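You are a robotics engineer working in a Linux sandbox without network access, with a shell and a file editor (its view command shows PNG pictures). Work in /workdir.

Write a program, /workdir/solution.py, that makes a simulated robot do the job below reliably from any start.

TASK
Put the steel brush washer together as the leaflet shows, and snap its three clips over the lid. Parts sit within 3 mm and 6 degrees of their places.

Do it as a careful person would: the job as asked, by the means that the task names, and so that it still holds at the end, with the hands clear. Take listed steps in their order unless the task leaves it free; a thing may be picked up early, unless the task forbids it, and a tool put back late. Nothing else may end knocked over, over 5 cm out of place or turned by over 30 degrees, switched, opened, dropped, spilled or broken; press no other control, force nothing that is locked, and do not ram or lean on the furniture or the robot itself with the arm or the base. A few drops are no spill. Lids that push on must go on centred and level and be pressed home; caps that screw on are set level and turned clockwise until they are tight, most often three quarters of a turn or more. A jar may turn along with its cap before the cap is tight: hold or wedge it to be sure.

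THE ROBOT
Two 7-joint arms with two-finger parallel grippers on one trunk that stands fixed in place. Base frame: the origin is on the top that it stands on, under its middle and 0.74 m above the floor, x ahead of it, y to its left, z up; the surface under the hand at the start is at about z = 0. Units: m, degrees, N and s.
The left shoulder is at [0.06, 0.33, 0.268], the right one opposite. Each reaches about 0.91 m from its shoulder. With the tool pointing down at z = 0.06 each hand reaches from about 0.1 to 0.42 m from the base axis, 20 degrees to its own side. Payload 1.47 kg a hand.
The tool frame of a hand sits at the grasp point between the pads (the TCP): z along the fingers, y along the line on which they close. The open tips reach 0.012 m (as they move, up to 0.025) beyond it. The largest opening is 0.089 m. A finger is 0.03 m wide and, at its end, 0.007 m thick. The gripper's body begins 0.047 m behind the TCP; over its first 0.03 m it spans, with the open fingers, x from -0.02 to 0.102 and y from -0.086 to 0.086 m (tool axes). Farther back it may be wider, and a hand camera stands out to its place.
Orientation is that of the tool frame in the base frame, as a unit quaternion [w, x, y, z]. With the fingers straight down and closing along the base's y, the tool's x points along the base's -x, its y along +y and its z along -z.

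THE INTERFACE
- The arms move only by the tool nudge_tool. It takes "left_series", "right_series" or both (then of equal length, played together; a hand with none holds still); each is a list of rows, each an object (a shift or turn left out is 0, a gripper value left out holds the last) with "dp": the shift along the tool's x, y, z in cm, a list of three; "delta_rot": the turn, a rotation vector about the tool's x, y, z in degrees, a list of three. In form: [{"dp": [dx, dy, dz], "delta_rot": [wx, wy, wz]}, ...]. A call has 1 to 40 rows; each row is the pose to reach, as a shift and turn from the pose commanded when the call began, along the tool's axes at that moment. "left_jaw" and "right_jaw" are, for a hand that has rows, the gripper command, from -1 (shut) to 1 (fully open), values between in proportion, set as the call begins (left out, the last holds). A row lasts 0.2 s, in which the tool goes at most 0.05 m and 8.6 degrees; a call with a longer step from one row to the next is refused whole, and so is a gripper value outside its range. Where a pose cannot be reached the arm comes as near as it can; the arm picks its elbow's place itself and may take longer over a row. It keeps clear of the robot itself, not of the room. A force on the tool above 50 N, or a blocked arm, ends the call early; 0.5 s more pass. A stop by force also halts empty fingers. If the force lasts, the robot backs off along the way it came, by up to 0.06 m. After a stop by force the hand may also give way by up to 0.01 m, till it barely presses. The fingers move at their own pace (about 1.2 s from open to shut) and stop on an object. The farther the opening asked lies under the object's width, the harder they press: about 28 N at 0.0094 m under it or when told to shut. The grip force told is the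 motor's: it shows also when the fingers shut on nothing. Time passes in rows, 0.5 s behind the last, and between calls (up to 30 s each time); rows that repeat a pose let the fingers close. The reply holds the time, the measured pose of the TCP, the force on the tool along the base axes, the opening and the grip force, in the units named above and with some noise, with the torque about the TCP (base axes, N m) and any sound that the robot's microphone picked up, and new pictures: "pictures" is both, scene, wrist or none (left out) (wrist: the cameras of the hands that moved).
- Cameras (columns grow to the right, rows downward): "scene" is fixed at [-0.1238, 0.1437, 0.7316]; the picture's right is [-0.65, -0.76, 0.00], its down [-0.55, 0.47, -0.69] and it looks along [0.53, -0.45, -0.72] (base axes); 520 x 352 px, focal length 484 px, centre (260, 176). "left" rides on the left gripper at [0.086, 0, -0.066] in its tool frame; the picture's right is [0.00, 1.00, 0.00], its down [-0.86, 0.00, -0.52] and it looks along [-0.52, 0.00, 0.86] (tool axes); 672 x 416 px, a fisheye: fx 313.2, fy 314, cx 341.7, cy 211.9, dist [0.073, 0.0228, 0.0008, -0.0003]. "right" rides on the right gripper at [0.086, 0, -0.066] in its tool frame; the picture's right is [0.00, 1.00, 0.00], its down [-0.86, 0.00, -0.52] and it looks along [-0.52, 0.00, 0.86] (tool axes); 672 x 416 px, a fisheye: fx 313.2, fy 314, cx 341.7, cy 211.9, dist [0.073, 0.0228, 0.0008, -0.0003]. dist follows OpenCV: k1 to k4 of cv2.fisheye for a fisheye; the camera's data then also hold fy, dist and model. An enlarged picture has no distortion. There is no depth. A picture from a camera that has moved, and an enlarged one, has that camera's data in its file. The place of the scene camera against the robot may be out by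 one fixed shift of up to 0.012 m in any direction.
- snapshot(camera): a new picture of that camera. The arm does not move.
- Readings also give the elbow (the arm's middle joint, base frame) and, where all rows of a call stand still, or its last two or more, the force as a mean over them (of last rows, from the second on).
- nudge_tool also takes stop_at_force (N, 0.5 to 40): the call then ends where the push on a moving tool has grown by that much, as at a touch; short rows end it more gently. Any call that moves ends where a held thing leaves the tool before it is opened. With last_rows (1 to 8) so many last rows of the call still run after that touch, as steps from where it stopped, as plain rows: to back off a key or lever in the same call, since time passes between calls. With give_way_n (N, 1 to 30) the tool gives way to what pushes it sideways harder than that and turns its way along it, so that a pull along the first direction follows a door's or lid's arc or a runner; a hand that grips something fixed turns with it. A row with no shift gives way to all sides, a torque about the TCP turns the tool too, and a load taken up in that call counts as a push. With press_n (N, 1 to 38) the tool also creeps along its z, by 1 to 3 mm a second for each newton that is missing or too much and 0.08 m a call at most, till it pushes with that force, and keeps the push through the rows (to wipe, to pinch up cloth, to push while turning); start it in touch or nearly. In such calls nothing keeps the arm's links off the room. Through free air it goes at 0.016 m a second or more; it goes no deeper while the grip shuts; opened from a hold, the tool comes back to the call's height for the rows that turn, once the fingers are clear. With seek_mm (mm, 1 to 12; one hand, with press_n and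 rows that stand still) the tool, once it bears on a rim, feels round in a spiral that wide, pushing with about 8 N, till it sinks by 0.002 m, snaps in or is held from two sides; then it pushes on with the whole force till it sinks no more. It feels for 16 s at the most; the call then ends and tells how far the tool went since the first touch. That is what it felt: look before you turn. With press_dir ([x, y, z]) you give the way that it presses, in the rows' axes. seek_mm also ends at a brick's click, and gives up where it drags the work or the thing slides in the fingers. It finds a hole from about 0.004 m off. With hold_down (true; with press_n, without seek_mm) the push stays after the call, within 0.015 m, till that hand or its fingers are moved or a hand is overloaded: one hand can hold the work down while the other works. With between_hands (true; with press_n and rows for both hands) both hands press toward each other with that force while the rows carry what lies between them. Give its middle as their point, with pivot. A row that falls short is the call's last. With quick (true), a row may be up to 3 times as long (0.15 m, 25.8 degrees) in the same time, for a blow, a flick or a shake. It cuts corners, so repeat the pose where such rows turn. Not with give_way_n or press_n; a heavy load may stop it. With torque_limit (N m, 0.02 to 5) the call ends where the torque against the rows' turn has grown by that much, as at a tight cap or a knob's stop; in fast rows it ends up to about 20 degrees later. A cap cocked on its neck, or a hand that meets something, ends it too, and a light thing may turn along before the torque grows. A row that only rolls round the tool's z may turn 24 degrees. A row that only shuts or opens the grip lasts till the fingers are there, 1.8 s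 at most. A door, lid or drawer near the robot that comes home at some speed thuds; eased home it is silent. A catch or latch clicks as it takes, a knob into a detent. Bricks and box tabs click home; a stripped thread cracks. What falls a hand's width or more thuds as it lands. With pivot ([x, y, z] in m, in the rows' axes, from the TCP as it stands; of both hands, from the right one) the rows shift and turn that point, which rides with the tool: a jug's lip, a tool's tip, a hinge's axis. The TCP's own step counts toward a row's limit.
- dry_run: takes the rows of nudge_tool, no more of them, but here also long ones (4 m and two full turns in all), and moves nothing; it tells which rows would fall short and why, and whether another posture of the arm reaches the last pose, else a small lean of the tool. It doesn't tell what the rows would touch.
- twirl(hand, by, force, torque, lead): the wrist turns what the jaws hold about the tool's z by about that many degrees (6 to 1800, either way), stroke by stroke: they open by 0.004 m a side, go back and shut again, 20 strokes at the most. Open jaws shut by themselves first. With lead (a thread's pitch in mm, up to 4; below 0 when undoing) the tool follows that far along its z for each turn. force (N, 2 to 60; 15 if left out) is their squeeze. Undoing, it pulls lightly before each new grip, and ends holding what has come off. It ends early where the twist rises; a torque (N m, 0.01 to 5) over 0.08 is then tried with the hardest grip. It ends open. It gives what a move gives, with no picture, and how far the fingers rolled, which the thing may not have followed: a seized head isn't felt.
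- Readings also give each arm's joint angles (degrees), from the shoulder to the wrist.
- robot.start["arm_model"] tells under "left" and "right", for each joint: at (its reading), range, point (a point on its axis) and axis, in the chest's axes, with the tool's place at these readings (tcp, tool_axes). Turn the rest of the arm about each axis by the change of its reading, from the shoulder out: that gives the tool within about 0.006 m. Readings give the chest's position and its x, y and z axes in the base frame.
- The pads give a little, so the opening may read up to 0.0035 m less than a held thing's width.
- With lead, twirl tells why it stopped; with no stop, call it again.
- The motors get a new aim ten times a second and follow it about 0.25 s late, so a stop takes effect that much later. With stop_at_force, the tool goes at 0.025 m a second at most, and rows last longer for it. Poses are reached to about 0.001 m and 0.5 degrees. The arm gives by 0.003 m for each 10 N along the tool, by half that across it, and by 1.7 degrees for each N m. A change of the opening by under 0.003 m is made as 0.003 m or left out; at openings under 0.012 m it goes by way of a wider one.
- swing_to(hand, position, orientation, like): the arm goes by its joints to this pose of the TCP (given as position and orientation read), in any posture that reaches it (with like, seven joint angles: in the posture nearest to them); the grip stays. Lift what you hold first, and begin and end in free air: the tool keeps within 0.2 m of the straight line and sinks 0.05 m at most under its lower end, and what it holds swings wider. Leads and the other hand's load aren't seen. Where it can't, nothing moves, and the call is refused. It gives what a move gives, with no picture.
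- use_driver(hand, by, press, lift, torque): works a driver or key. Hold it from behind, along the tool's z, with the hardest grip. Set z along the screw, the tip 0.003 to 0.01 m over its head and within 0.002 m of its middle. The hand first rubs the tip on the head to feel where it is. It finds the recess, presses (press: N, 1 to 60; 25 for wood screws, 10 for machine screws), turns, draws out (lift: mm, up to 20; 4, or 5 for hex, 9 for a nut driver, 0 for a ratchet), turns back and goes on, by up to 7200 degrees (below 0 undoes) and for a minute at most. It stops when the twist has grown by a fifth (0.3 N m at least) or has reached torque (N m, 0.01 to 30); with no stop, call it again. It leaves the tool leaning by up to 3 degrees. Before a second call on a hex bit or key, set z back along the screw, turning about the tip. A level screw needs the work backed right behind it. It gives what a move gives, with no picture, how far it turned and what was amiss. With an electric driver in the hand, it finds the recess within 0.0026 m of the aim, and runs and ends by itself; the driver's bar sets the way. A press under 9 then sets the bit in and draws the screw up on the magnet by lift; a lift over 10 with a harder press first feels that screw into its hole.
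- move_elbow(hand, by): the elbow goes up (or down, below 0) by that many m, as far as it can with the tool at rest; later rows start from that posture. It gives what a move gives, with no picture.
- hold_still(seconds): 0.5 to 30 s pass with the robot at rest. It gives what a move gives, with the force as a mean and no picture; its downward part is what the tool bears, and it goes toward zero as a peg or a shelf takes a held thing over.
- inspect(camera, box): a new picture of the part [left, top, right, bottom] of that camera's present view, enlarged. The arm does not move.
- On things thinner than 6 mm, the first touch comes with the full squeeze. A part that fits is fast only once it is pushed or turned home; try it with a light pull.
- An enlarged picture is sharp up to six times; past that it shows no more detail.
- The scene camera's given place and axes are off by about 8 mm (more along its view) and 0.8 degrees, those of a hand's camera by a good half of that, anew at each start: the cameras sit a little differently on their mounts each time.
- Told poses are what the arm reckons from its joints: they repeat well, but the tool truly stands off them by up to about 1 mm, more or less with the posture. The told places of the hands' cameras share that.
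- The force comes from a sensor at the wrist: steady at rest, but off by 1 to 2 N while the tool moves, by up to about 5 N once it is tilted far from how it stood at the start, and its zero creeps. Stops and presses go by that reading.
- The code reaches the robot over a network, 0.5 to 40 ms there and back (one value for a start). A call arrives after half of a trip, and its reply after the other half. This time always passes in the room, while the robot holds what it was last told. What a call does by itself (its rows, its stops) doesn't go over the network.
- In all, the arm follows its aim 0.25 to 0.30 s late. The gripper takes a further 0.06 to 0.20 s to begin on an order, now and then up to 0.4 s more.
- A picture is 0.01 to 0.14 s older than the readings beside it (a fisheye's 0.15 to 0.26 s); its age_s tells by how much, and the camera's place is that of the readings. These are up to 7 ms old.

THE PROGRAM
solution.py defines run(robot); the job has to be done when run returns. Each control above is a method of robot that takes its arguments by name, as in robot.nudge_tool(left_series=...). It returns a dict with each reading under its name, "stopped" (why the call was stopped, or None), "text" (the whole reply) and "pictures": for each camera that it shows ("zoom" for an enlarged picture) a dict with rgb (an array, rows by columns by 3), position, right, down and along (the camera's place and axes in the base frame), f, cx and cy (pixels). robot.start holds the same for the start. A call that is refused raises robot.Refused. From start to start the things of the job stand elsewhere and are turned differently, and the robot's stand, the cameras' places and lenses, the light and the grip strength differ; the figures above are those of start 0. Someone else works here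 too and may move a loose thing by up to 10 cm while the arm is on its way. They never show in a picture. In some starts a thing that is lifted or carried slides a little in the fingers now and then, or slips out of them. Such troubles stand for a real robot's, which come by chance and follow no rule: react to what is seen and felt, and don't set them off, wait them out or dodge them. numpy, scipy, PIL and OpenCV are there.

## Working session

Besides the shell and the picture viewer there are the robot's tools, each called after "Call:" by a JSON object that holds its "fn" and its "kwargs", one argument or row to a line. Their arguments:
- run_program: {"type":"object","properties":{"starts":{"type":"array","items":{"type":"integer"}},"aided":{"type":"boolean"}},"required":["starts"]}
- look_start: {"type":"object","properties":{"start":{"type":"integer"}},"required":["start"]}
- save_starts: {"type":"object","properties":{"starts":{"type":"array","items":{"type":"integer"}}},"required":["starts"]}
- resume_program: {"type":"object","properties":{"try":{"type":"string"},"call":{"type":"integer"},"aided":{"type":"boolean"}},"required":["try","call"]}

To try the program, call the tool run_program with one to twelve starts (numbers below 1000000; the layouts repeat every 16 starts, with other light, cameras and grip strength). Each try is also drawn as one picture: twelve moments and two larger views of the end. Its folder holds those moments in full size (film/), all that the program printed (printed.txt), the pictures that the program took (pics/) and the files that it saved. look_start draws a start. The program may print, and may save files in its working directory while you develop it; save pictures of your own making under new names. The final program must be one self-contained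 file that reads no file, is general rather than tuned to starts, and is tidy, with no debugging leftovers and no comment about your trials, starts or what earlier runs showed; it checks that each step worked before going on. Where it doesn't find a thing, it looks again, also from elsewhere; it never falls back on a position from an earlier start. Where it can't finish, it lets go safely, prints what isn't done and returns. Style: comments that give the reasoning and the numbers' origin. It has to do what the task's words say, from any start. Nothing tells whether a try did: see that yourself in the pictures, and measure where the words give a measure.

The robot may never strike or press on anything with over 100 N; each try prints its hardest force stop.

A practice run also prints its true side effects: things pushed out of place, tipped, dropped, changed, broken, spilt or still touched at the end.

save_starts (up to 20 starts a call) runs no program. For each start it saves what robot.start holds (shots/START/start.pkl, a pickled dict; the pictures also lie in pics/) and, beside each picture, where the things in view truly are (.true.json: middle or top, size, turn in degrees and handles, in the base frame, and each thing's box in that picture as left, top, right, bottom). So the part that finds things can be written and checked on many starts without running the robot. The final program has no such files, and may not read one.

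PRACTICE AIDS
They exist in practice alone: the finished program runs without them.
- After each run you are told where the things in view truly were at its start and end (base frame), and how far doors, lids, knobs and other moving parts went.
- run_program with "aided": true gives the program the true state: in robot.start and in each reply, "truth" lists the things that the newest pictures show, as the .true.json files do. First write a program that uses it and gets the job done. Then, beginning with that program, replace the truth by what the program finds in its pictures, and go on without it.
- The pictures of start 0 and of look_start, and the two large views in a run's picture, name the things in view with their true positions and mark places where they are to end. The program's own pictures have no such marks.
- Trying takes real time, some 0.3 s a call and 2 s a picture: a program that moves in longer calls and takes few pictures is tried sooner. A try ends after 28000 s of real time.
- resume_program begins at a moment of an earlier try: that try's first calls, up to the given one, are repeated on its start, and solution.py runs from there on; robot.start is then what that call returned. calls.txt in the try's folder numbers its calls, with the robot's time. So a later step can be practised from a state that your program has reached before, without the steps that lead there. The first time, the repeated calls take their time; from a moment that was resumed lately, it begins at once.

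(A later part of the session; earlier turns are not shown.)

View /workdir/runs/032_start10/film.png

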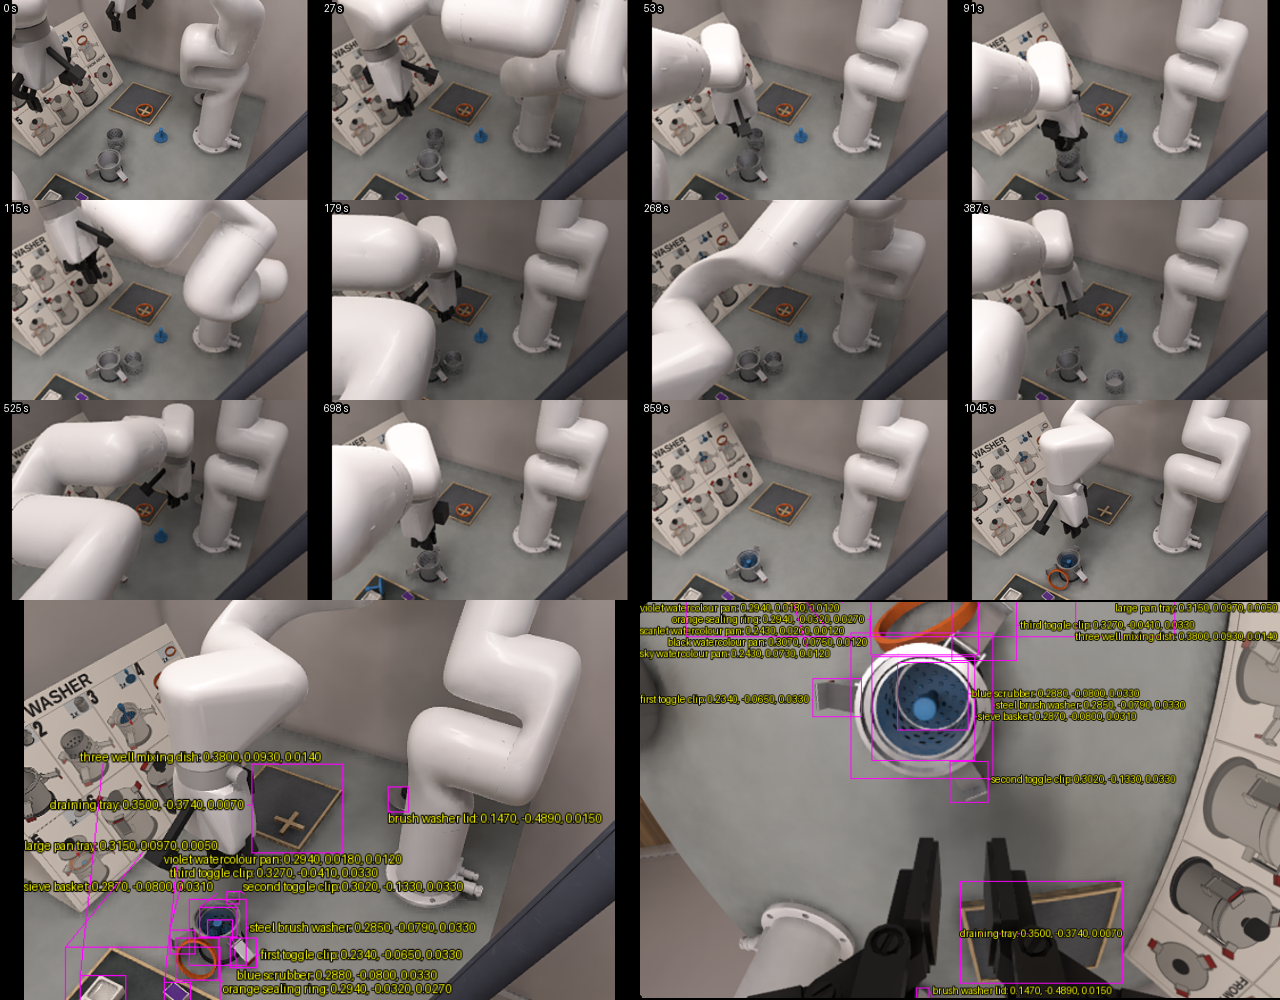

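```bash
cd /workdir && wc -l src/*.py && cat src/a_geom.py src/b_kin.py
```

```text
  123 src/a_geom.py
  142 src/b_kin.py
  149 src/c_plan.py
  447 src/d_see.py
  130 src/e_arm.py
  767 src/f_job.py
 1758 total
"""Put the steel brush washer together and snap its three clips.

The leaflet's order is basket, scrubber, sealing ring, lid, clips. Every part is
round, so each is found by fitting its circles to the edges in the hand cameras'
pictures. A clip is taken by its sides and turned up about its hinge. Its catch
takes more force than the jaws give and the pot is light, so one hand pushes it
home while the other backs the pot.

Units: metres, degrees and newtons, in the base frame.
"""
import itertools
from dataclasses import dataclass, field
from functools import cached_property

import cv2
import numpy as np
from scipy.ndimage import gaussian_filter, maximum_filter
from scipy.optimize import least_squares
from scipy.spatial.distance import cdist
from scipy.spatial.transform import Rotation

MM = 0.001
UP = np.array([0.0, 0.0, 1.0])
SIDES = ('right', 'left')


class Stuck(Exception):
    """A step did not work; the text says why."""


class Unreachable(Stuck):
    """Neither arm can follow any of the routes."""


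class Lost(Stuck):
    """A thing is not where it was last seen."""

    def __init__(self, shape, how='is not where it was'):
        super().__init__(f'the {shape.name} {how}')
        self.shape = shape


# ------------------------------------------------------------------ geometry

def unit(v):
    return v / np.linalg.norm(v, axis=-1, keepdims=True)


def grid(*axes):
    return np.stack(np.meshgrid(*axes, indexing='ij'), -1).reshape(-1, len(axes))


def span(half, step):
    return np.arange(-round(half / step), round(half / step) + 1) * step


def about(axis, angle):
    """Rotation matrices about the axis 'x', 'y' or 'z'; angle may be an array."""
    angle = np.radians(angle)
    k = 'xyz'.index(axis)
    i, j = (k + 1) % 3, (k + 2) % 3
    R = np.zeros(np.shape(angle) + (3, 3))
    R[..., k, k] = 1
    R[..., i, i] = R[..., j, j] = np.cos(angle)
    R[..., j, i] = np.sin(angle)
    R[..., i, j] = -R[..., j, i]
    return R


def turned(rotvec):
    return Rotation.from_rotvec(rotvec).as_matrix()


def rotvec(R):
    return Rotation.from_matrix(R).as_rotvec()


def slant(heading, lean=90.0):
    """The unit vector that leans from straight up toward a heading."""
    return (about('z', heading) @ about('y', lean))[..., 2]


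def attitude(heading, lean=0.0, spin=0.0, sideways=0.0):
    """A tool frame with the fingers down and the wrist leaning toward a heading.

    With no spin the camera is on the side of that heading and the jaws close across it.
    """
    return (about('z', heading) @ about('y', lean) @ about('x', sideways)
            @ about('z', spin) @ np.diag([1.0, -1.0, -1.0]))


def compose(a, b):
    """Pose b, which is given in the frame of pose a, in the base frame; a pose is (point, frame)."""
    return a[0] + a[1] @ b[0], a[1] @ b[1]


def inverse(pose):
    return -pose[1].T @ pose[0], pose[1].T


def tilt(frame):
    return np.degrees(np.arccos(np.clip(frame[2, 2], -1, 1)))


def uprighting(frame):
    """The least turn that makes the frame's z point straight up."""
    axis = np.cross(frame[:, 2], UP) + [1e-9, 0, 0]
    return turned(unit(axis) * np.radians(tilt(frame)))


def bearing(v):
    return np.degrees(np.arctan2(v[1], v[0]))


def between(a, b, n):
    """n poses from after pose a up to pose b, evenly spaced."""
    turn = rotvec(a[1].T @ b[1])
    return [(a[0] + (b[0] - a[0]) * s, a[1] @ turned(turn * s)) for s in np.arange(1, n + 1) / n]


def tip_reach(opening):
    """How far the fingertips stand beyond the TCP: they swing on 55 mm links, from 12 to 25 mm."""
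    return np.sqrt(0.055 ** 2 - (opening / 2 - 0.0089) ** 2) - 0.030


# ------------------------------------------------------------------ the arms' build

# The arm of robot.start['arm_model'] with all joints at zero, from its shoulder. It then
# points straight up, and its joints turn about z and y by turns.
SHOULDER = {'left': np.array([0.06, 0.33, 0.268]), 'right': np.array([0.06, -0.33, 0.268])}
JOINT_SIGN = {'left': np.array([-1, 1, -1, 1, -1, 1, -1]), 'right': np.ones(7)}
JOINT_POINT = np.array([[0, 0, 0], [0, 0, 0], [0, 0, .293], [.0525, 0, .293],
                        [-.025, 0, .6355], [-.025, 0, .6355], [-.101, 0, .7325]])
JOINT_LOW = np.array([-175, -116, -175, -3, -175, -95, -175])
JOINT_HIGH = np.array([175, 118, 175, 181, 175, 178, 175])
TCP_POINT, TCP_FRAME = np.array([-.101, 0, .8823]), np.diag([-1.0, -1.0, 1.0])

# The robot's bulk as rods (link, end, end, radius), measured in the scene camera's pictures.
# Link 0 is the column under the shoulder; HAND and FINGERS are given in the tool frame.
HAND, FINGERS = 8, 9
RODS = [
    (0, (0, 0, -.25), (0, 0, 0), .056),
    (2, (0, .07, -.01), (0, .07, .10), .05), (2, (0, .03, .13), (0, 0, .21), .045),
    (3, (0, 0, .25), (.0525, 0, .293), .05),
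    (4, (.0525, -.06, .293), (-.025, -.055, .365), .048), (4, (-.025, 0, .39), (-.025, 0, .5), .043),
    (4, (.0525, -.04, .293), (-.015, -.01, .48), .048),
    (5, (-.025, -.02, .55), (-.025, -.04, .6355), .04),
    (6, (-.025, .01, .6355), (-.101, 0, .6355), .043), (6, (-.101, 0, .68), (-.101, 0, .73), .045),
    (HAND, (0, -.012, -.11), (0, .012, -.11), .04), (HAND, (0, -.046, -.06), (0, .046, -.06), .02),
    (HAND, (-.04, 0, -.088), (-.04, 0, -.112), .018),
    (HAND, (.05, 0, -.088), (.07, 0, -.085), .014), (HAND, (.092, 0, -.085), (.092, 0, -.075), .022),
    (FINGERS, (0, -.03, -.03), (0, .03, -.03), .018), (FINGERS, (0, -.008, .008), (0, .008, .008), .018),
]
# The scene camera's post and its foot stand between the arms, in the base frame.
POST = [(0, (-.01, 0, .1), (-.27, 0, 1.1), .035), (0, (-.1, 0, .06), (.02, 0, .06), .06)]


def rods_to_balls(rods):
    """Link, centre and radius of overlapping balls that fill the rods."""
    balls = []
    for link, a, b, radius in rods:
        count = int(np.linalg.norm(np.subtract(a, b)) / (1.2 * radius)) + 2
        for centre in np.linspace(a, b, count):
            balls.append((link, TCP_POINT + TCP_FRAME @ centre if link >= HAND else centre, radius))
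    return [np.array(column) for column in zip(*balls)]


BALL_LINK, BALL_CENTRE, BALL_RADIUS = rods_to_balls(RODS)
_, POST_CENTRE, POST_RADIUS = rods_to_balls(POST)
# Balls of one arm that can meet: the column or upper arm with what lies past the elbow,
# and the forearm with the hand.
_near, _far = BALL_LINK[:, None], BALL_LINK[None, :]
SELF_PAIRS = np.nonzero((_near == 0) & (_far >= 4) | (_near == 2) & (_far >= 5)
                        | np.isin(_near, (3, 4)) & (_far >= HAND))


def link_frames(side, q):
    """Rotation and shift of links 0 to 7 for each row of joint angles."""
    R, t = np.tile(np.eye(3), (len(q), 1, 1)), np.tile(SHOULDER[side], (len(q), 1))
    frames = [(R, t)]
    for axis, point, angle in zip('zyzyzyz', JOINT_POINT, (q * JOINT_SIGN[side]).T):
        turn = R @ about(axis, angle)
        R, t = turn, t + (R - turn) @ point
        frames.append((R, t))
    return frames


def tool_poses(frames):
    R, t = frames[-1]
    return t + R @ TCP_POINT, R @ TCP_FRAME


def ball_centres(side, q):
    frames = link_frames(side, q)
    return np.stack([frames[min(link, 7)][1] + frames[min(link, 7)][0] @ centre
                     for link, centre in zip(BALL_LINK, BALL_CENTRE)], 1)


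def postures(side, p, R):
    """Joint angles that put the tool at a pose, for joint 7 in steps of 6 degrees.

    Joint 7 fixes the wrist's centre, whose distance from the shoulder gives the elbow's
    angle. The forearm must lie square to joint 6, which leaves two places for the elbow.
    """
    def triad(a, b):
        a, normal = unit(a), unit(np.cross(a, b))
        return np.stack([a, normal, np.cross(a, normal)], -1)

    q7 = np.arange(-174.0, 180, 6)
    link6 = R @ TCP_FRAME @ about('z', -q7)
    wrist, axis6 = p - link6 @ (TCP_POINT - JOINT_POINT[5]) - SHOULDER[side], link6[..., 1]
    upper, fore = JOINT_POINT[3], JOINT_POINT[4] - JOINT_POINT[3]
    flat = wrist - axis6 * np.sum(wrist * axis6, 1, keepdims=True)
    found = []
    with np.errstate(invalid='ignore'):
        bend = np.arccos((np.sum(wrist ** 2, 1) - upper @ upper - fore @ fore)
                         / (2 * np.linalg.norm(upper) * np.linalg.norm(fore)))
        q4 = np.degrees(np.arctan2(upper[0], upper[2]) - np.arctan2(fore[0], fore[2]) + bend)
        elbow = about('y', q4)
        span, along = upper + elbow @ fore, elbow[..., 2]
        swivel = np.arccos(np.sum(span * along, 1) / np.linalg.norm(flat, axis=1))[:, None]
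        for way, s in itertools.product((1, -1), repeat=2):
            axis5 = np.cos(swivel) * unit(flat) + way * np.sin(swivel) * np.cross(axis6, unit(flat))
            A = triad(wrist, axis5) @ triad(span, along).swapaxes(1, 2)
            W = (A @ elbow).swapaxes(1, 2) @ link6
            q1, q2, q3, q5, q6 = np.degrees([
                np.arctan2(s * A[:, 1, 2], s * A[:, 0, 2]), s * np.arccos(A[:, 2, 2]),
                np.arctan2(s * A[:, 2, 1], -s * A[:, 2, 0]),
                np.arctan2(-W[:, 0, 1], W[:, 1, 1]), np.arctan2(-W[:, 2, 0], W[:, 2, 2])])
            found.append(np.stack([q1, q2, q3, q4, q5, q6, q7], 1) * JOINT_SIGN[side])
    q = np.concatenate(found)
    return q[joint_reserve(q) > 3]


def joint_reserve(q):
    return np.minimum(q - JOINT_LOW, JOINT_HIGH - q).min(-1)


def follow(side, q, p, R):
    """The postures that rows lead to from q, and how far they miss the nearby poses (p, R).

    The robot follows rows with the least joint motion, as the damped pseudo-inverse does.
    """
    for _ in range(3):
        frames = link_frames(side, q)
        now, frame = tool_poses(frames)
        columns = []
        for k, (turn, shift) in enumerate(frames[1:]):
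            axis = turn[..., 2 - k % 2] * JOINT_SIGN[side][k]
            columns.append(np.hstack([np.cross(axis, now - shift - turn @ JOINT_POINT[k]), axis]))
        J = np.stack(columns, -1)
        error = np.hstack([p - now, np.cross(frame, R, axis=-2).sum(-1) / 2])
        step = J.swapaxes(1, 2) @ np.linalg.solve(J @ J.swapaxes(1, 2) + 1e-4 * np.eye(6), error[..., None])
        q = q + np.degrees(step[..., 0])
    return q, np.linalg.norm(error, axis=1)


def finger_boxes(opening):
    """Points that fill boxes round the fingers, a little oversize: each pad, the bar on its back and its two links."""
    inner, tip = opening / 2, tip_reach(opening)
    boxes = [((-.0157, .0157), (inner - .001, inner + .008), (tip - .04, tip + .0005)),
             ((-.008, .008), (inner, inner + .015), (tip - .04, tip - .008)),
             ((-.013, .013), (inner, inner + .021), (-.05, tip - .038)),
             ((-.013, .013), (inner, inner + .04), (-.06, tip - .052))]
    return np.array([grid(*(np.linspace(*ends, 3) for ends in box)) * [1, hand, 1] for box in boxes for hand in (1, -1)])
```

```bash
cd /workdir && cat src/c_plan.py
```

```text
# ------------------------------------------------------------------ planning

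# The leaflet is a tent card that leans away, with a wall right behind it.
CARD_HEIGHT, CARD_DEPTH, CARD_LEAN = 0.27, 0.19, np.radians(36)
TRAVEL_FLOOR = 0.1                              # over the finished washer, which is 0.09 high
AMPLE = 0.03                                    # a clearance that needs no bettering
BERTH = 0.06                                    # the robot swings one arm only this much wider of the other


@dataclass
class Room:
    """What the arms must keep off, besides the robot; the robot itself does not watch for it."""
    wall: float                                 # y of the wall on the right
    card: np.ndarray                            # the cards' foot line: x = card[0] + card[1] * y
    things: list = field(default_factory=list)  # upright cylinders (x, y, radius, height)
    shunned: list = field(default_factory=list)  # (side, posture) of the plans that have failed

    def off_things(self, points):
        gap = np.full(points.shape[:-1], np.inf)
        for *centre, radius, height in self.things:
            out, over = np.linalg.norm(points[..., :2] - centre, axis=-1) - radius, points[..., 2] - height
            gap = np.minimum(gap, np.hypot(np.maximum(out, 0), np.maximum(over, 0)))
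        return gap

    def finger_gap(self, pose, opening):
        return self.off_things(pose[0] + finger_boxes(opening) @ pose[1].T).min()

    def clearance(self, side, q, other=None, floor=None):
        """For each posture, the least gap to the room, the robot and the other arm's balls.

        At work the fingers are among the things on purpose; a floor holds for them as well.
        """
        centres = ball_centres(side, q)
        a, b = SELF_PAIRS
        own = np.linalg.norm(centres[:, a] - centres[:, b], axis=-1) - BALL_RADIUS[a] - BALL_RADIUS[b]
        moving = BALL_LINK > 0
        centres, radius = centres[:, moving], BALL_RADIUS[moving]
        x, y, z = np.moveaxis(centres, -1, 0)
        to_card = (self.card[0] + self.card[1] * y - x) * np.cos(CARD_LEAN) + z * np.sin(CARD_LEAN)
        back = self.card[0] + self.card[1] * SHOULDER['right'][1] + CARD_DEPTH
        gap = np.minimum(np.minimum(y - self.wall, back - x), np.maximum(to_card, z - CARD_HEIGHT))
        fixed, size = POST_CENTRE, POST_RADIUS
        if other is not None:
            fixed, size = np.vstack([fixed, other]), np.r_[size, BALL_RADIUS + BERTH * (floor is not None)]
        gap = np.minimum(gap, (cdist(centres.reshape(-1, 3), fixed) - size).min(1).reshape(gap.shape))
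        if floor is not None:
            gap = np.minimum(gap, z - floor + AMPLE)
        below = np.minimum(self.off_things(centres), z - 0.022)     # the trays and what lies in them
        gap = np.where(BALL_LINK[moving] == FINGERS, gap, np.minimum(gap, below + 0.01))
        # The robot itself keeps its links a little apart, and falls short rather than close in.
        return np.minimum((gap - radius).min(1), own.min(1) - 0.01)


@dataclass
class Route:
    """One way to do a piece of work: the tool's poses in turn, and how much worse than ideal it is."""
    poses: list
    cost: float = 0.0
    choice: tuple = ()


@dataclass
class Plan:
    side: str
    route: Route
    joints: np.ndarray      # the posture at each pose of the route
    gap: float              # the least clearance on the way
    cost: float


def plans(room, side, routes, q_now, other=None, stay=False):
    """Plans for one arm, best first. The routes have equally many poses.

    With stay, the arm keeps its posture and each route begins at its present pose.
    """
    def worth(gap, reserve):
        # A clearance that falls from AMPLE to nothing costs 3, as does a joint near its limit.
        return 3 * (np.maximum(1 - gap / AMPLE, 0) ** 2 + np.maximum(1 - reserve / 15, 0) ** 2)

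    def cheapest(cost, most):
        # Only a few postures a route, so that the shortlist stays varied.
        order = np.argsort(cost)
        return np.concatenate([order[which[order] == k][:most] for k in np.unique(which)])

    entries = [q_now[None] if stay else postures(side, *route.poses[0]) for route in routes]
    q, which = np.concatenate(entries), np.repeat(np.arange(len(routes)), [len(e) for e in entries])
    if not len(q):
        return []
    # The other costs: swinging far, an elbow that hangs low over the table, and being like a plan that failed.
    elbow = SHOULDER[side][2] + 0.3 * np.cos(np.radians(q[:, 1]))
    base = (np.array([route.cost for route in routes])[which]
            + np.abs(q - q_now).sum(1) / 1200 + 2 * np.maximum(0.45 - elbow, 0))
    for where, posture in room.shunned:
        base += (where == side) * np.exp(-np.sum((q - posture) ** 2, 1) / 40 ** 2)
    gap, reserve = room.clearance(side, q, other), joint_reserve(q)
    if stay:
        gap, reserve = np.full_like(gap, AMPLE), np.full_like(gap, 15)
    keep = cheapest(base + worth(gap, reserve), max(8, 600 // len(routes)))
    q, which, base, gap, reserve = (v[keep] for v in (q, which, base, gap, reserve))
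    joints = [q]
    for k in range(1, len(routes[0].poses)):
        legs = [(route.poses[k - 1], route.poses[k]) for route in routes]
        count = 1 + int(max(np.linalg.norm(b[0] - a[0]) / 0.04 + np.linalg.norm(rotvec(a[1].T @ b[1])) / 0.25
                            for a, b in legs))
        for step in zip(*(between(a, b, count) for a, b in legs)):
            q, miss = follow(side, q, *(np.array(v)[which] for v in zip(*step)))
            gap = np.minimum(gap, room.clearance(side, q, other))
            reserve = np.where(miss > 0.003, -1, np.minimum(reserve, joint_reserve(q)))
        joints.append(q)
    joints, cost = np.stack(joints, 1), base + worth(gap, reserve)
    return [Plan(side, routes[which[i]], joints[i], gap[i], cost[i])
            for i in np.argsort(cost) if gap[i] > 0 and reserve[i] > 2]


def swing_path(room, side, start, goal, other, rng):
    """Postures to pass, the goal included, so that straight moves of the joints stay clear."""
    ends = room.clearance(side, np.array([start, goal]), other, TRAVEL_FLOOR)

    def gaps(a, b, count=16):
        q = a[:, None] + (b - a)[:, None] * np.linspace(0, 1, count)[:, None]
        return room.clearance(side, q.reshape(-1, 7), other, TRAVEL_FLOOR).reshape(len(q), -1).min(1)

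    # The way need not be roomier than its ends.
    wanted = min(0.8 * AMPLE, ends.min() - 0.003)
    if gaps(start[None], goal[None], 40)[0] > wanted:
        return [goal]
    best = (-np.inf, None)
    for spread in (15, 25, 40, 60):
        via = start + (goal - start) * rng.uniform(0, 1, (400, 1)) + rng.normal(0, spread, (400, 7))
        # With the elbow nearly straight, the tool's pose hardly fixes the posture.
        via = via[(joint_reserve(via) > 8) & (via[:, 3] > 30)]
        via = via[room.clearance(side, via, other, TRAVEL_FLOOR) > AMPLE]
        if not len(via):
            continue
        via = via[np.argsort(np.linalg.norm(via - start, axis=1) + np.linalg.norm(via - goal, axis=1))][:120]
        out, back = gaps(start[None], via), gaps(via, goal[None])
        ways = [([v], min(a, b)) for v, a, b in zip(via, out, back)]
        for i, j in itertools.product(np.argsort(-np.minimum(out, wanted), kind='stable')[:8],
                                      np.argsort(-np.minimum(back, wanted), kind='stable')[:8]):
            ways.append(([via[i], via[j]], min(out[i], back[j], gaps(via[[i]], via[[j]])[0])))
        for way, gap in ways:
            if gap >= wanted:
                return way + [goal]
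            best = max(best, (gap, way), key=lambda pair: pair[0])
    if best[0] > min(0.003, wanted - 0.005):
        return best[1] + [goal]
    raise Stuck(f'the {side} arm has no clear way')
```

```bash
cd /workdir && cat src/d_see.py
```

```text
# ------------------------------------------------------------------ seeing

def sample(image, uv):
    """The image's values at the pixels uv, interpolated; zero outside it."""
    flat = np.ascontiguousarray(uv.reshape(-1, uv.shape[-2], 2), np.float32)
    return cv2.remap(image, flat, None, cv2.INTER_LINEAR).reshape(uv.shape[:-1] + image.shape[2:])


class View:
    """A picture from a hand, with the camera's place and the picture's edges."""

    def __init__(self, picture, arm):
        self.picture, self.rgb = picture, picture['rgb']
        self.tool, self.opening, self.blurred = arm.pose, arm.opening, {}
        self.set_mount(np.zeros(6) if arm.mount is None else arm.mount)

    def set_mount(self, mount):
        """Place the camera by a shift and a turn from where it is told to be."""
        axes = np.column_stack([self.picture[k] for k in ('right', 'down', 'along')])
        self.position, self.axes = self.picture['position'] + axes @ mount[:3], axes @ turned(mount[3:])

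    def project(self, points):
        lens = self.picture
        x, y, z = np.moveaxis((points - self.position) @ self.axes, -1, 0)
        if 'dist' in lens:
            r = np.hypot(x, y) + 1e-9
            angle = np.arctan2(r, z)
            gain = angle * np.polyval([*lens['dist'][::-1], 1], angle ** 2) / r
        else:
            gain = 1 / np.maximum(z, 1e-3)
        # The told centre counts from the picture's corner, an array from its first pixel's middle.
        return np.stack([lens['cx'] - 0.5 + lens['f'] * x * gain,
                         lens['cy'] - 0.5 + lens.get('fy', lens['f']) * y * gain], -1)

    def scale(self, point):
        """Pixels a metre at that point."""
        return self.picture['f'] / np.linalg.norm(point - self.position)

    def normals(self, points, tangents):
        along = unit(self.project(points + tangents * MM) - self.project(points))
        return np.stack([-along[..., 1], along[..., 0]], -1)

    @cached_property
    def clear(self):
        """1 where the picture shows the room, 0 on the hand's own fingers and at the border."""
        mask = np.zeros(self.rgb.shape[:2], np.uint8)
        mask[4:-4, 4:-4] = 1
        for box in finger_boxes(self.opening):
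            uv = self.project(self.tool[0] + box @ self.tool[1].T)
            cv2.fillConvexPoly(mask, cv2.convexHull(np.clip(uv, -9999, 9999).astype(np.int32)), 0)
        return mask.astype(np.float32)

    @cached_property
    def edges(self):
        """The colour gradient squared as a complex number, so that an edge's sign is of no account.

        It is given in units of the faintest edge that stands out from the picture's grain.
        """
        level = cv2.GaussianBlur(self.rgb.astype(np.float32), (0, 0), 0.7 if 'dist' in self.picture else 1.3)
        dx, dy = (cv2.Sobel(level, -1, *order, scale=1 / 8) for order in ((1, 0), (0, 1)))
        square = np.stack([(dx * dx - dy * dy).mean(-1), (2 * dx * dy).mean(-1)], -1)
        faintest = 12 * np.median(np.linalg.norm(square, axis=-1)) + 0.1
        return square * (self.clear / faintest)[..., None]

    @cached_property
    def warmth(self):
        """Red against blue: about 0 for steel, 0.3 for wood, 0.65 for orange and -0.5 for blue."""
        red, _, blue = cv2.split(cv2.blur(self.rgb.astype(np.float32), (3, 3)))
        return (red - blue) / (red + blue + 10)

    @cached_property
    def levelled(self):
        """The edges with all clear ones equally strong."""
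        return self.edges / (1 + np.linalg.norm(self.edges, axis=-1, keepdims=True))

    @cached_property
    def dots(self):
        """About 1 along a row of the basket's holes, 3.5 mm wide and 10 mm apart, in a look from 0.2 m."""
        grey, size = self.rgb.mean(-1).astype(np.float32), MM * self.picture['f'] / 0.2
        around = cv2.morphologyEx(grey, cv2.MORPH_CLOSE, np.ones((int(5 * size),) * 2))
        dark = (grey < 0.6 * around).astype(np.float32)
        # Thin dark lines are worn away by the opening.
        dark = cv2.morphologyEx(dark, cv2.MORPH_OPEN, np.ones((int(1.2 * size),) * 2))
        return cv2.GaussianBlur(4 * dark, (0, 0), 1.5 * size)

    def agreement(self, points, normals, slack):
        """For each point, how well an edge runs past it within slack: from -1 to 1."""
        blur = round(0.5 * slack * self.scale(points.reshape(-1, 3)[0]), 1)
        if blur not in self.blurred:
            self.blurred[blur] = cv2.GaussianBlur(self.levelled, (0, 0), blur)
        return across(sample(self.blurred[blur], self.project(points)), normals)

    def match(self, points, tangents, reach):
        """The pixel of the nearest clear edge within reach of each point, its normal, and if there is one."""
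        uv, normals = self.project(points), self.normals(points, tangents)
        offsets = np.linspace(-1, 1, 21) * reach * self.scale(points[0])
        strength = across(sample(self.edges, uv[:, None] + normals[:, None] * offsets[:, None]), normals[:, None])
        before, here, after = strength[:, :-2], strength[:, 1:-1], strength[:, 2:]
        peaks = (here > before) & (here >= after) & (here > 1)
        merit = peaks * np.log(np.maximum(here, 1)) * (1 - 0.7 * (offsets[1:-1] / offsets[-1]) ** 2)
        pick = np.arange(len(uv)), merit.argmax(1)
        # The top of the parabola through the peak and its neighbours.
        bend = np.minimum(before[pick] - 2 * here[pick] + after[pick], -1e-6)
        offset = offsets[1:-1][pick[1]] + (offsets[1] - offsets[0]) * (before[pick] - after[pick]) / (2 * bend)
        return uv + normals * offset[:, None], normals, peaks[pick]


def across(edges, normals):
    """The part of the squared gradient that lies along the normals, less the part square to them."""
    x, y = np.moveaxis(normals, -1, 0)
    return edges[..., 0] * (x * x - y * y) + edges[..., 1] * 2 * x * y


@dataclass
class Shape:
    """A round part in its own frame: the origin in the middle of its foot, z along its axis."""
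    name: str
    bands: np.ndarray       # solid rings (inner radius, outer radius, bottom, top)
    rims: np.ndarray        # the circles that show as edges (radius, height, rounding), the plainest first
    under: np.ndarray       # those that show from below
    warmth: float           # its colour just inside the first rim

    @property
    def middle(self):
        return UP * self.bands[:, 3].max() / 2

    def depth(self, frame):
        """How far it reaches below its origin when it is turned to this frame."""
        return np.max(self.bands[:, 1:2] * np.hypot(*frame[2, :2]) - self.bands[:, 2:] * frame[2, 2])

    def hides(self, points, eye):
        """Whether the part stands between the eye and each point."""
        inner, outer, bottom, top = (self.bands + np.array([1, -1, 1, -1]) * 0.2 * MM).T[:, :, None]
        ray = eye - points
        near, far = np.sort(np.clip((np.array([bottom, top]) - points[:, 2]) / (ray[:, 2] + 1e-9), 0, 1), 0)
        closest = np.clip(-np.sum(points[:, :2] * ray[:, :2], 1) / np.sum(ray[:, :2] ** 2, 1), near, far)
        r = [np.linalg.norm(points[:, :2] + ray[:, :2] * t[..., None], axis=-1) for t in (closest, near, far)]
        return ((far > near) & (r[0] < outer) & (np.maximum(r[1], r[2]) > inner)).any(0)

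    def outline(self, pose, view, spacing=2 * MM, others=()):
        """Points and tangents, in the part's frame, of the edges that the view can show, and each one's rim, if any."""
        eye = (view.position - pose[0]) @ pose[1]
        points, tangents = [], []
        for radius, height, rounding in self.rims if eye[2] > 0 else self.under:
            outward = slant(np.linspace(0, 360, int(2 * np.pi * radius / spacing), endpoint=False))
            core = (radius - abs(rounding)) * outward + height * UP
            # A rounded rim shows where the line of sight grazes it; a lower edge's rounding is below zero.
            normal = unit(np.cross(np.cross(UP, outward), eye - core)) * np.sign(eye[2] - height)
            grazed = normal[:, 2] * rounding >= 0
            points.append((core + abs(rounding) * normal)[grazed])
            tangents.append(np.cross(UP, outward)[grazed])
        rims = len(points)
        for _, radius, bottom, top in self.bands:
            # A tall band also shows the two lines along which the eye grazes it.
            if top - bottom > 11 * MM and radius < 0.9 * np.linalg.norm(eye[:2]):
                graze = np.degrees(np.arccos(radius / np.linalg.norm(eye[:2])))
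                heights = np.arange(bottom + spacing, top - spacing / 2, spacing)[:, None] * UP
                for way in (1, -1):
                    points.append(radius * slant(bearing(eye) + way * graze) + heights)
                    tangents.append(np.tile(UP, (len(heights), 1)))
        rim = np.repeat((np.arange(len(points)) + 1) * (np.arange(len(points)) < rims), [len(v) for v in points])
        points, tangents = np.vstack(points), np.vstack(tangents)
        world = pose[0] + points @ pose[1].T
        seen = ~self.hides(points, eye) & (sample(view.clear, view.project(world)) > 0.5)
        for shape, (p, R) in others:
            seen &= ~shape.hides((world - p) @ R, (view.position - p) @ R)
        return points[seen], tangents[seen], rim[seen]


def round_part(name, bands, rims, under=None, warmth=0.0):
    return Shape(name, np.array(bands) * MM, np.array(rims) * MM, np.array(under or rims) * MM, warmth)


# Sizes in mm, measured in enlarged pictures.
POT = round_part('pot', [(0, 34, 0, 4), (26.9, 31, 4, 57), (26.9, 33.2, 57, 60), (30.4, 33.2, 60, 66)],
                 [(33.15, 66, 0), (30.4, 66, 0), (26.9, 60, 0), (26.9, 5.8, 0), (34.1, 0.8, 0)])
BASKET = round_part('basket', [(0, 26.3, 0, 1.5), (24.7, 26.3, 0, 49.3)], [(26.3, 49.3, 0), (24.7, 49.3, 0), (26.4, 0, 0)])
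SCRUBBER = round_part('scrubber', [(0, 22.5, 0, 4), (0, 3.5, 4, 33), (0, 6.3, 34, 42), (0, 3.6, 42, 45)],
                      [(22.5, 4, 0), (6.5, 42.1, 2.9)], [(22.5, 0, 0), (6.5, 42.1, 2.9)], warmth=-0.5)
RING = round_part('ring', [(26.1, 29.9, 0, 7)], [(29.9, 7, 0), (26.1, 7, 0), (30, 0.2, 0), (26.1, 0, 0)], warmth=0.6)
LID = round_part('lid', [(0, 25.5, 0, 7), (0, 32.9, 7, 9.3), (0, 6, 9.3, 17), (0, 10.8, 18, 26), (0, 7, 26, 30)],
                 [(32.9, 9.3, 0), (11, 25.9, 4.1), (11, 18, -1.3)], [(32.9, 7, 0), (23.5, 0, 0), (11, 25.9, 4.1)])
# The rows of holes in the basket's wall.
HOLES = round_part('holes', BASKET.bands / MM, [(26.3, 19, 0), (26.3, 28, 0), (26.3, 37, 0)])
LEVEL = np.eye(3)


def colour_match(shape, pose, view, shifts):
    """From 0 to 1. The third of the top that suits best gives the colour, as the rest may be hidden."""
    radius, height, _ = shape.rims[0]
    top = pose[0] + ((radius - 1.8 * MM) * slant(np.arange(0, 360, 30)) + height * UP) @ pose[1].T
    tint = np.sort(np.abs(sample(view.warmth, view.project(top + shifts[:, None])) - shape.warmth), 1)[:, 4]
    return np.exp(-(tint / 0.35) ** 4)


def scores(shape, pose, view, shifts, slack, others=()):
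    """How well the part agrees with the view when it is moved from the pose by each shift."""
    points, tangents, _ = shape.outline(pose, view, max(3 * slack, 3 * MM), others)
    if len(points) < 8:
        return np.zeros(len(shifts))
    points = pose[0] + points @ pose[1].T
    edges = view.agreement(points + shifts[:, None], view.normals(points, tangents @ pose[1].T), slack)
    return edges.mean(1) * colour_match(shape, pose, view, shifts)


# The part of the table that is searched, every 2.5 mm.
TABLE = np.stack(np.meshgrid(np.arange(0.06, 0.58, 0.0025), np.arange(-0.72, 0.16, 0.0025), [0.0], indexing='ij'), -1)[:, :, 0]


def distance_to(point):
    return np.linalg.norm(TABLE[..., :2] - point[:2], axis=-1)


def peaks(chart, least):
    """The places of a chart's three highest peaks that are over least, the highest first."""
    top = (chart == maximum_filter(chart, 21)) & (chart > least)
    return list(TABLE[top][np.argsort(-chart[top])[:3]])


def edge_chart(views):
    """How much edge wide views show at each place on the table, whatever lies there."""
    return np.max([sample(np.linalg.norm(view.levelled, axis=-1), view.project(TABLE + UP * 0.015)) for view in views], 0)


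def sightings(shape, views, allowed):
    """A chart of how well wide views seem to show the part standing upright at each allowed place."""
    places = TABLE + UP * (0.012 if shape is RING else 0.002)
    # An outline serves for a patch of 3 cm.
    patch = places[..., 0] // 0.03 + places[..., 1] // 0.03 * 100
    each = np.zeros((len(views),) + patch.shape)
    for k in np.unique(patch[allowed]):
        here = places[patch == k]
        for score, view in zip(each, views):
            score[patch == k] = scores(shape, (here.mean(0), LEVEL), view, here - here.mean(0), 2.2 * MM)
    # Views may disagree by a centimetre, and the fingers may hide the part in one of them.
    widened = maximum_filter(each, (1, 5, 5))
    return allowed * ((widened.max(0) + widened.mean(0)) / 2 + 0.01 * each.sum(0))


def straight_edge(views, lines, half):
    """Of lines on the table (x, y, heading), the one along which the colour steps most, and that step."""
    points = np.c_[lines[:, :2], np.zeros(len(lines))][:, None] + slant(lines[:, 2:]) * span(half, half / 15)[:, None]
    best = np.zeros(len(lines))
    for view in views:
        a, b = (view.project(points + way * 3 * MM * slant(lines[:, 2:] + 90)) for way in (1, -1))
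        rgb = cv2.GaussianBlur(view.rgb.astype(np.float32), (0, 0), 1)
        hidden = sample(view.clear, a) * sample(view.clear, b) < 1
        step = np.where(hidden, np.inf, np.linalg.norm(sample(rgb, a) - sample(rgb, b), axis=-1))
        # Over two thirds of what can be seen must show the step, which a tray's edge is too short for.
        seen = np.sum(~hidden, 1)
        least = np.sort(step, 1)[np.arange(len(lines)), (0.3 * seen).astype(int)]
        best = np.maximum(best, np.where(seen > 0.45 * hidden.shape[1], least, 0))
    return lines[best.argmax()], best.max()


def search(shape, pose, view, within, deeper, others=()):
    """Move a guessed pose to where the view shows the part: within so far across and so much deeper."""
    for half, step in ((within, 1.5 * MM), (2 * MM, 0.4 * MM)):
        # Along the line of sight only the part's size in the picture changes.
        ray = unit(pose[0] + pose[1][:, 2] * shape.rims[0, 1] - view.position)
        right = unit(np.cross(ray, view.axes[:, 1]))
        steps = grid(span(half, step), span(half, step), span(deeper, 3 * step))
        shifts = steps @ np.array([right, np.cross(ray, right), ray])
        pose = pose[0] + shifts[scores(shape, pose, view, shifts, step, others).argmax()], pose[1]
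        deeper = min(deeper, 5 * MM)
    return pose


class Evidence:
    """The edges in one view that lie near a part's outline."""

    def __init__(self, shape, pose, view, reach, others=()):
        points, tangents, rim = shape.outline(pose, view, others=others)
        self.view, self.sought = view, rim
        if not len(points):
            self.points, self.pixels, self.normals, self.rim = points, points[:, :2], points[:, :2], rim
            return
        pixels, normals, found = view.match(pose[0] + points @ pose[1].T, tangents @ pose[1].T, reach)
        self.points, self.pixels, self.normals, self.rim = points[found], pixels[found], normals[found], rim[found]

    def misses(self, pose):
        """How far each edge lies from the outline of the part at this pose."""
        off = self.view.project(pose[0] + self.points @ pose[1].T) - self.pixels
        return np.sum(off * self.normals, 1) / self.view.scale(pose[0])


def solve(misses, spread):
    """The unknowns, expected within spread of zero, that make the misses least.

    An edge is good to 0.2 mm, and one far off counts little. Neighbours err alike, so
    nine of them count as one.
    """
    def residuals(x):
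        off = misses(x * spread) / (0.2 * MM)
        return np.r_[np.sign(off) * np.sqrt(np.log1p(off ** 2)) / 3, x]

    return least_squares(residuals, np.zeros(len(spread)), method='lm').x * spread


def fit(shape, pose, views, spread, others=()):
    """The pose near a guess that suits the views best, and the share of its outline that they show.

    The spread says how far the guess may be out: along x, y and z, and in tilt.
    """
    def moved(x):
        # It tilts about the middle of its plainest rim.
        frame = pose[1] @ turned(np.r_[x[3:], 0])
        return pose[0] + x[:3] + (pose[1] - frame)[:, 2] * shape.rims[0, 1], frame

    best, spread = pose, np.r_[spread[:3], np.radians([spread[3]] * 2)]
    for reach in (1.2 * MM, 0.8 * MM, 0.6 * MM):
        found = [Evidence(shape, best, view, reach, others) for view in views]
        best = moved(solve(lambda x: np.concatenate([e.misses(moved(x)) for e in found]), spread))
    # Each rim counts alike, since some other round thing may well match one of them.
    sought, close = (np.bincount(np.concatenate(v), minlength=9)[1:] for v in (
        [e.sought for e in found], [e.rim[np.abs(e.misses(best)) < 0.4 * MM] for e in found]))
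    weight = np.minimum(sought, 15)
    colour = max(colour_match(shape, best, view, np.zeros((1, 3)))[0] for view in views)
    return best, colour * np.sum(weight * close / np.maximum(sought, 1)) / max(weight.sum(), 25)


def tipped(shape, pose, turn):
    """The pose after a turn about the part's middle, given in its own frame."""
    frame = pose[1] @ turned(turn)
    return pose[0] + (pose[1] - frame) @ shape.middle, frame


def merit(shape, pose, view, shifts, slack):
    """Like scores, but by the length of outline borne out, so that different ways up can be compared."""
    spacing = max(2 * slack, 3 * MM)
    points, tangents, _ = shape.outline(pose, view, spacing)
    if len(points) < 8:
        return np.zeros(len(shifts))
    points = pose[0] + points @ pose[1].T
    uv, normals = view.project(points) / view.scale(points[0]), view.normals(points, tangents @ pose[1].T)
    # Points that crowd onto one edge, as those of a circle seen from the side, share its weight.
    apart = uv[:, None] - uv
    crowd = np.exp(-(np.sum(apart * normals[:, None], -1) / slack) ** 2 - np.sum(apart ** 2, -1) / spacing ** 2).sum(1)
    edges = view.agreement(points + shifts[:, None], normals, slack) * colour_match(shape, pose, view, shifts)[:, None]
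    length = (edges - 0.15) @ (1.77 * spacing / crowd)
    if shape is BASKET:
        # Lying down it has a faint outline, and only its holes tell one end from the other.
        points, _, row = HOLES.outline(pose, view, 5 * MM)
        if row.any():
            rows = pose[0] + points[row > 0] @ pose[1].T
            length += (sample(view.dots, view.project(rows + shifts[:, None])) - 0.3).sum(1) * 2.5 * MM
    return length


def recognise(shape, views, near, highest, others=()):
    """Like fit, for a part that may lie any way up within 4 cm of a point, and up to so high off the table."""
    def best(poses, shifts, slack):
        score = np.array([sum(merit(shape, pose, view, shifts, slack) for view in views) for pose in poses])
        k, shift = np.unravel_index(score.argmax(), score.shape)
        return score.max(), (poses[k][0] + shifts[shift], poses[k][1])

    found, box = [], grid(span(0.04, 4 * MM), span(0.04, 4 * MM), np.arange(0, highest, 4 * MM))
    # The ring is the same both ways up.
    for lean in range(0, 91 if shape is RING else 181, 10):
        for heading in np.linspace(0, 360, 1 + int(35 * np.sin(np.radians(lean))), endpoint=False):
            frame = about('z', heading) @ about('y', lean)
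            foot = np.r_[(near - frame @ shape.middle)[:2], shape.depth(frame)]
            found.append(best([(foot, frame)], box, 3.5 * MM))
    for keep, step in ((30, 2 * MM), (12, 1.2 * MM), (6, 0.6 * MM)):
        turns, cube = grid([-1, 0, 1], [-1, 0, 1], [0]) * step / 0.025, grid(*[span(2 * step, step)] * 3)
        found = [best([tipped(shape, pose, turn) for turn in turns], cube, step)
                 for _, pose in sorted(found, key=lambda pair: -pair[0])[:keep]]
    return fit(shape, max(found, key=lambda pair: pair[0])[1], views, [3 * MM, 3 * MM, 3 * MM, 4], others)


def calibrate(views, place):
    """The camera's mount and the pot's place from views of it from several sides, and the miss that is left."""
    loose = np.array([10 * MM, 10 * MM, 10 * MM, 2])
    poses = [fit(POT, search(POT, (place, LEVEL), view, 25 * MM, 14 * MM), [view], loose)[0] for view in views]
    # The mount is told to within about 5 mm and half a degree.
    spread = np.r_[[6 * MM] * 3, np.radians([0.6] * 3), [20 * MM] * 2]

    def misses(x):
        for view in views:
            view.set_mount(x[:6])
        return np.concatenate([e.misses((place + np.r_[x[6:], 0], LEVEL)) for e in found])

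    found = [Evidence(POT, pose, view, 0.6 * MM) for pose, view in zip(poses, views)]
    # The first guess is millimetres out, so at first all edges count alike.
    x = least_squares(lambda x: np.r_[misses(x * spread) / (0.6 * MM), x], np.zeros(8)).x * spread
    left = np.sqrt(np.mean(misses(x) ** 2))
    return x[:6], place + np.r_[x[6:], 0], left


# A clip hinges on the pot's side. Its arm ends in a hook, which points inward, and a red tab.
HINGE_RADIUS, HINGE_HEIGHT, CLIP_WIDTH, CLIP_OPEN = 0.0374, 0.042, 0.0157, 115
CORNER, HOOK, TAB = np.array([(29.7, 0), (29.7, -8.3), (33, 8.7)]) * MM   # along the arm, and outward


def on_clip(pot, heading, angle, along, outward, aside=0.0):
    """A point of the clip at a heading round the pot, opened by an angle."""
    angle = np.radians(angle)
    radius = HINGE_RADIUS + along * np.sin(angle) + outward * np.cos(angle)
    height = HINGE_HEIGHT + along * np.cos(angle) - outward * np.sin(angle)
    return (pot + radius[..., None] * slant(heading) + height[..., None] * UP
            + np.asarray(aside)[..., None] * slant(heading + 90))


def clip_scores(view, washer, pot, headings, angles, slack):
    """How well the view agrees with a clip at each heading and angle: edges found less edges missed."""
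    half = CLIP_WIDTH / 2
    lines = [(np.r_[a, y], np.r_[b, y]) for a, b in ((CORNER / 7, CORNER), (CORNER, HOOK)) for y in (-half, half)]
    lines.append((np.r_[HOOK, -half], np.r_[HOOK, half]))
    spots, ways = [], []
    for a, b in lines:
        spots.append(np.linspace(a, b, int(np.linalg.norm(b - a) / (1.5 * MM)) + 2)[1:-1])
        ways.append(np.tile(unit(b - a), (len(spots[-1]), 1)))
    spots, ways = np.vstack(spots), np.vstack(ways)
    # Red counts for the clip on the tab, if that faces the eye, and else against it, as just off the tab's ends.
    share, aside = grid([-0.15, 0.3, 0.5, 0.7, 0.9, 1.15], span(0.006, 0.003)).T
    tab = np.c_[CORNER + share[:, None] * (TAB - CORNER), aside]
    heading, angle = grid(headings, angles).T[:, :, None]
    points, ahead, tab = (on_clip(pot, heading, angle, *v.T) for v in (spots, spots + ways * MM, tab))
    hidden = washer.hides((points - pot).reshape(-1, 3), view.position - pot).reshape(points.shape[:2])
    seen = ~hidden * sample(view.clear, view.project(points))
    edges = view.agreement(points, view.normals(points, (ahead - points) / MM), slack)
    facing = np.sum(slant(heading, angle - 21) * unit(view.position - tab), -1)
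    red = np.clip((sample(view.warmth, view.project(tab)) - 0.2) / 0.2, 0, 1)
    red *= np.where(abs(share - 0.5) < 0.5, np.clip(facing / 0.2, -1, 1), -1)
    return (np.sum(seen * (edges - 0.1), 1) + red.sum(1)).reshape(len(headings), -1)


def read_clips(view, washer, pot, known):
    """The pot's axis and its three clips' headings and angles, given the lid's axis and the last reading."""
    def fitting(headings, angles, slack):
        # From above, a clip near level looks much the same over a wide range of angles. So an angle other
        # than the expected one must score better by up to 8; a shut clip and one at its catch differ by 15 or more.
        return np.array([clip_scores(view, washer, pot, headings + 120 * k, angles, slack)
                         - np.minimum(np.abs(angles - known[1][k]), 8) for k in range(3)])

    headings, angles = known[0][0] + np.arange(-60, 60, 2.0), np.arange(0.0, CLIP_OPEN + 1, 2.5)
    heading = headings[fitting(headings, angles, 1.0 * MM).max(2).sum(0).argmax()]
    # The lid may lie 2 mm off the pot's axis. Each clip then seems turned a little to one side.
    turns = span(4, 0.5)
    turns = turns[(fitting(heading + turns, angles, 0.8 * MM).max(2) - np.abs(turns)).argmax(1)]
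    pot = pot + 2 / 3 * 0.05 * np.radians(turns) @ slant(heading + 120 * np.arange(3) + 90)
    headings, angles = heading + turns.mean() + span(1, 0.5), np.arange(-1.0, CLIP_OPEN + 1)
    fine = fitting(headings, angles, 0.6 * MM)
    best = fine.max(2).sum(0).argmax()
    return pot, (headings[best] + 120 * np.arange(3), angles[fine[:, best].argmax(1)])
```

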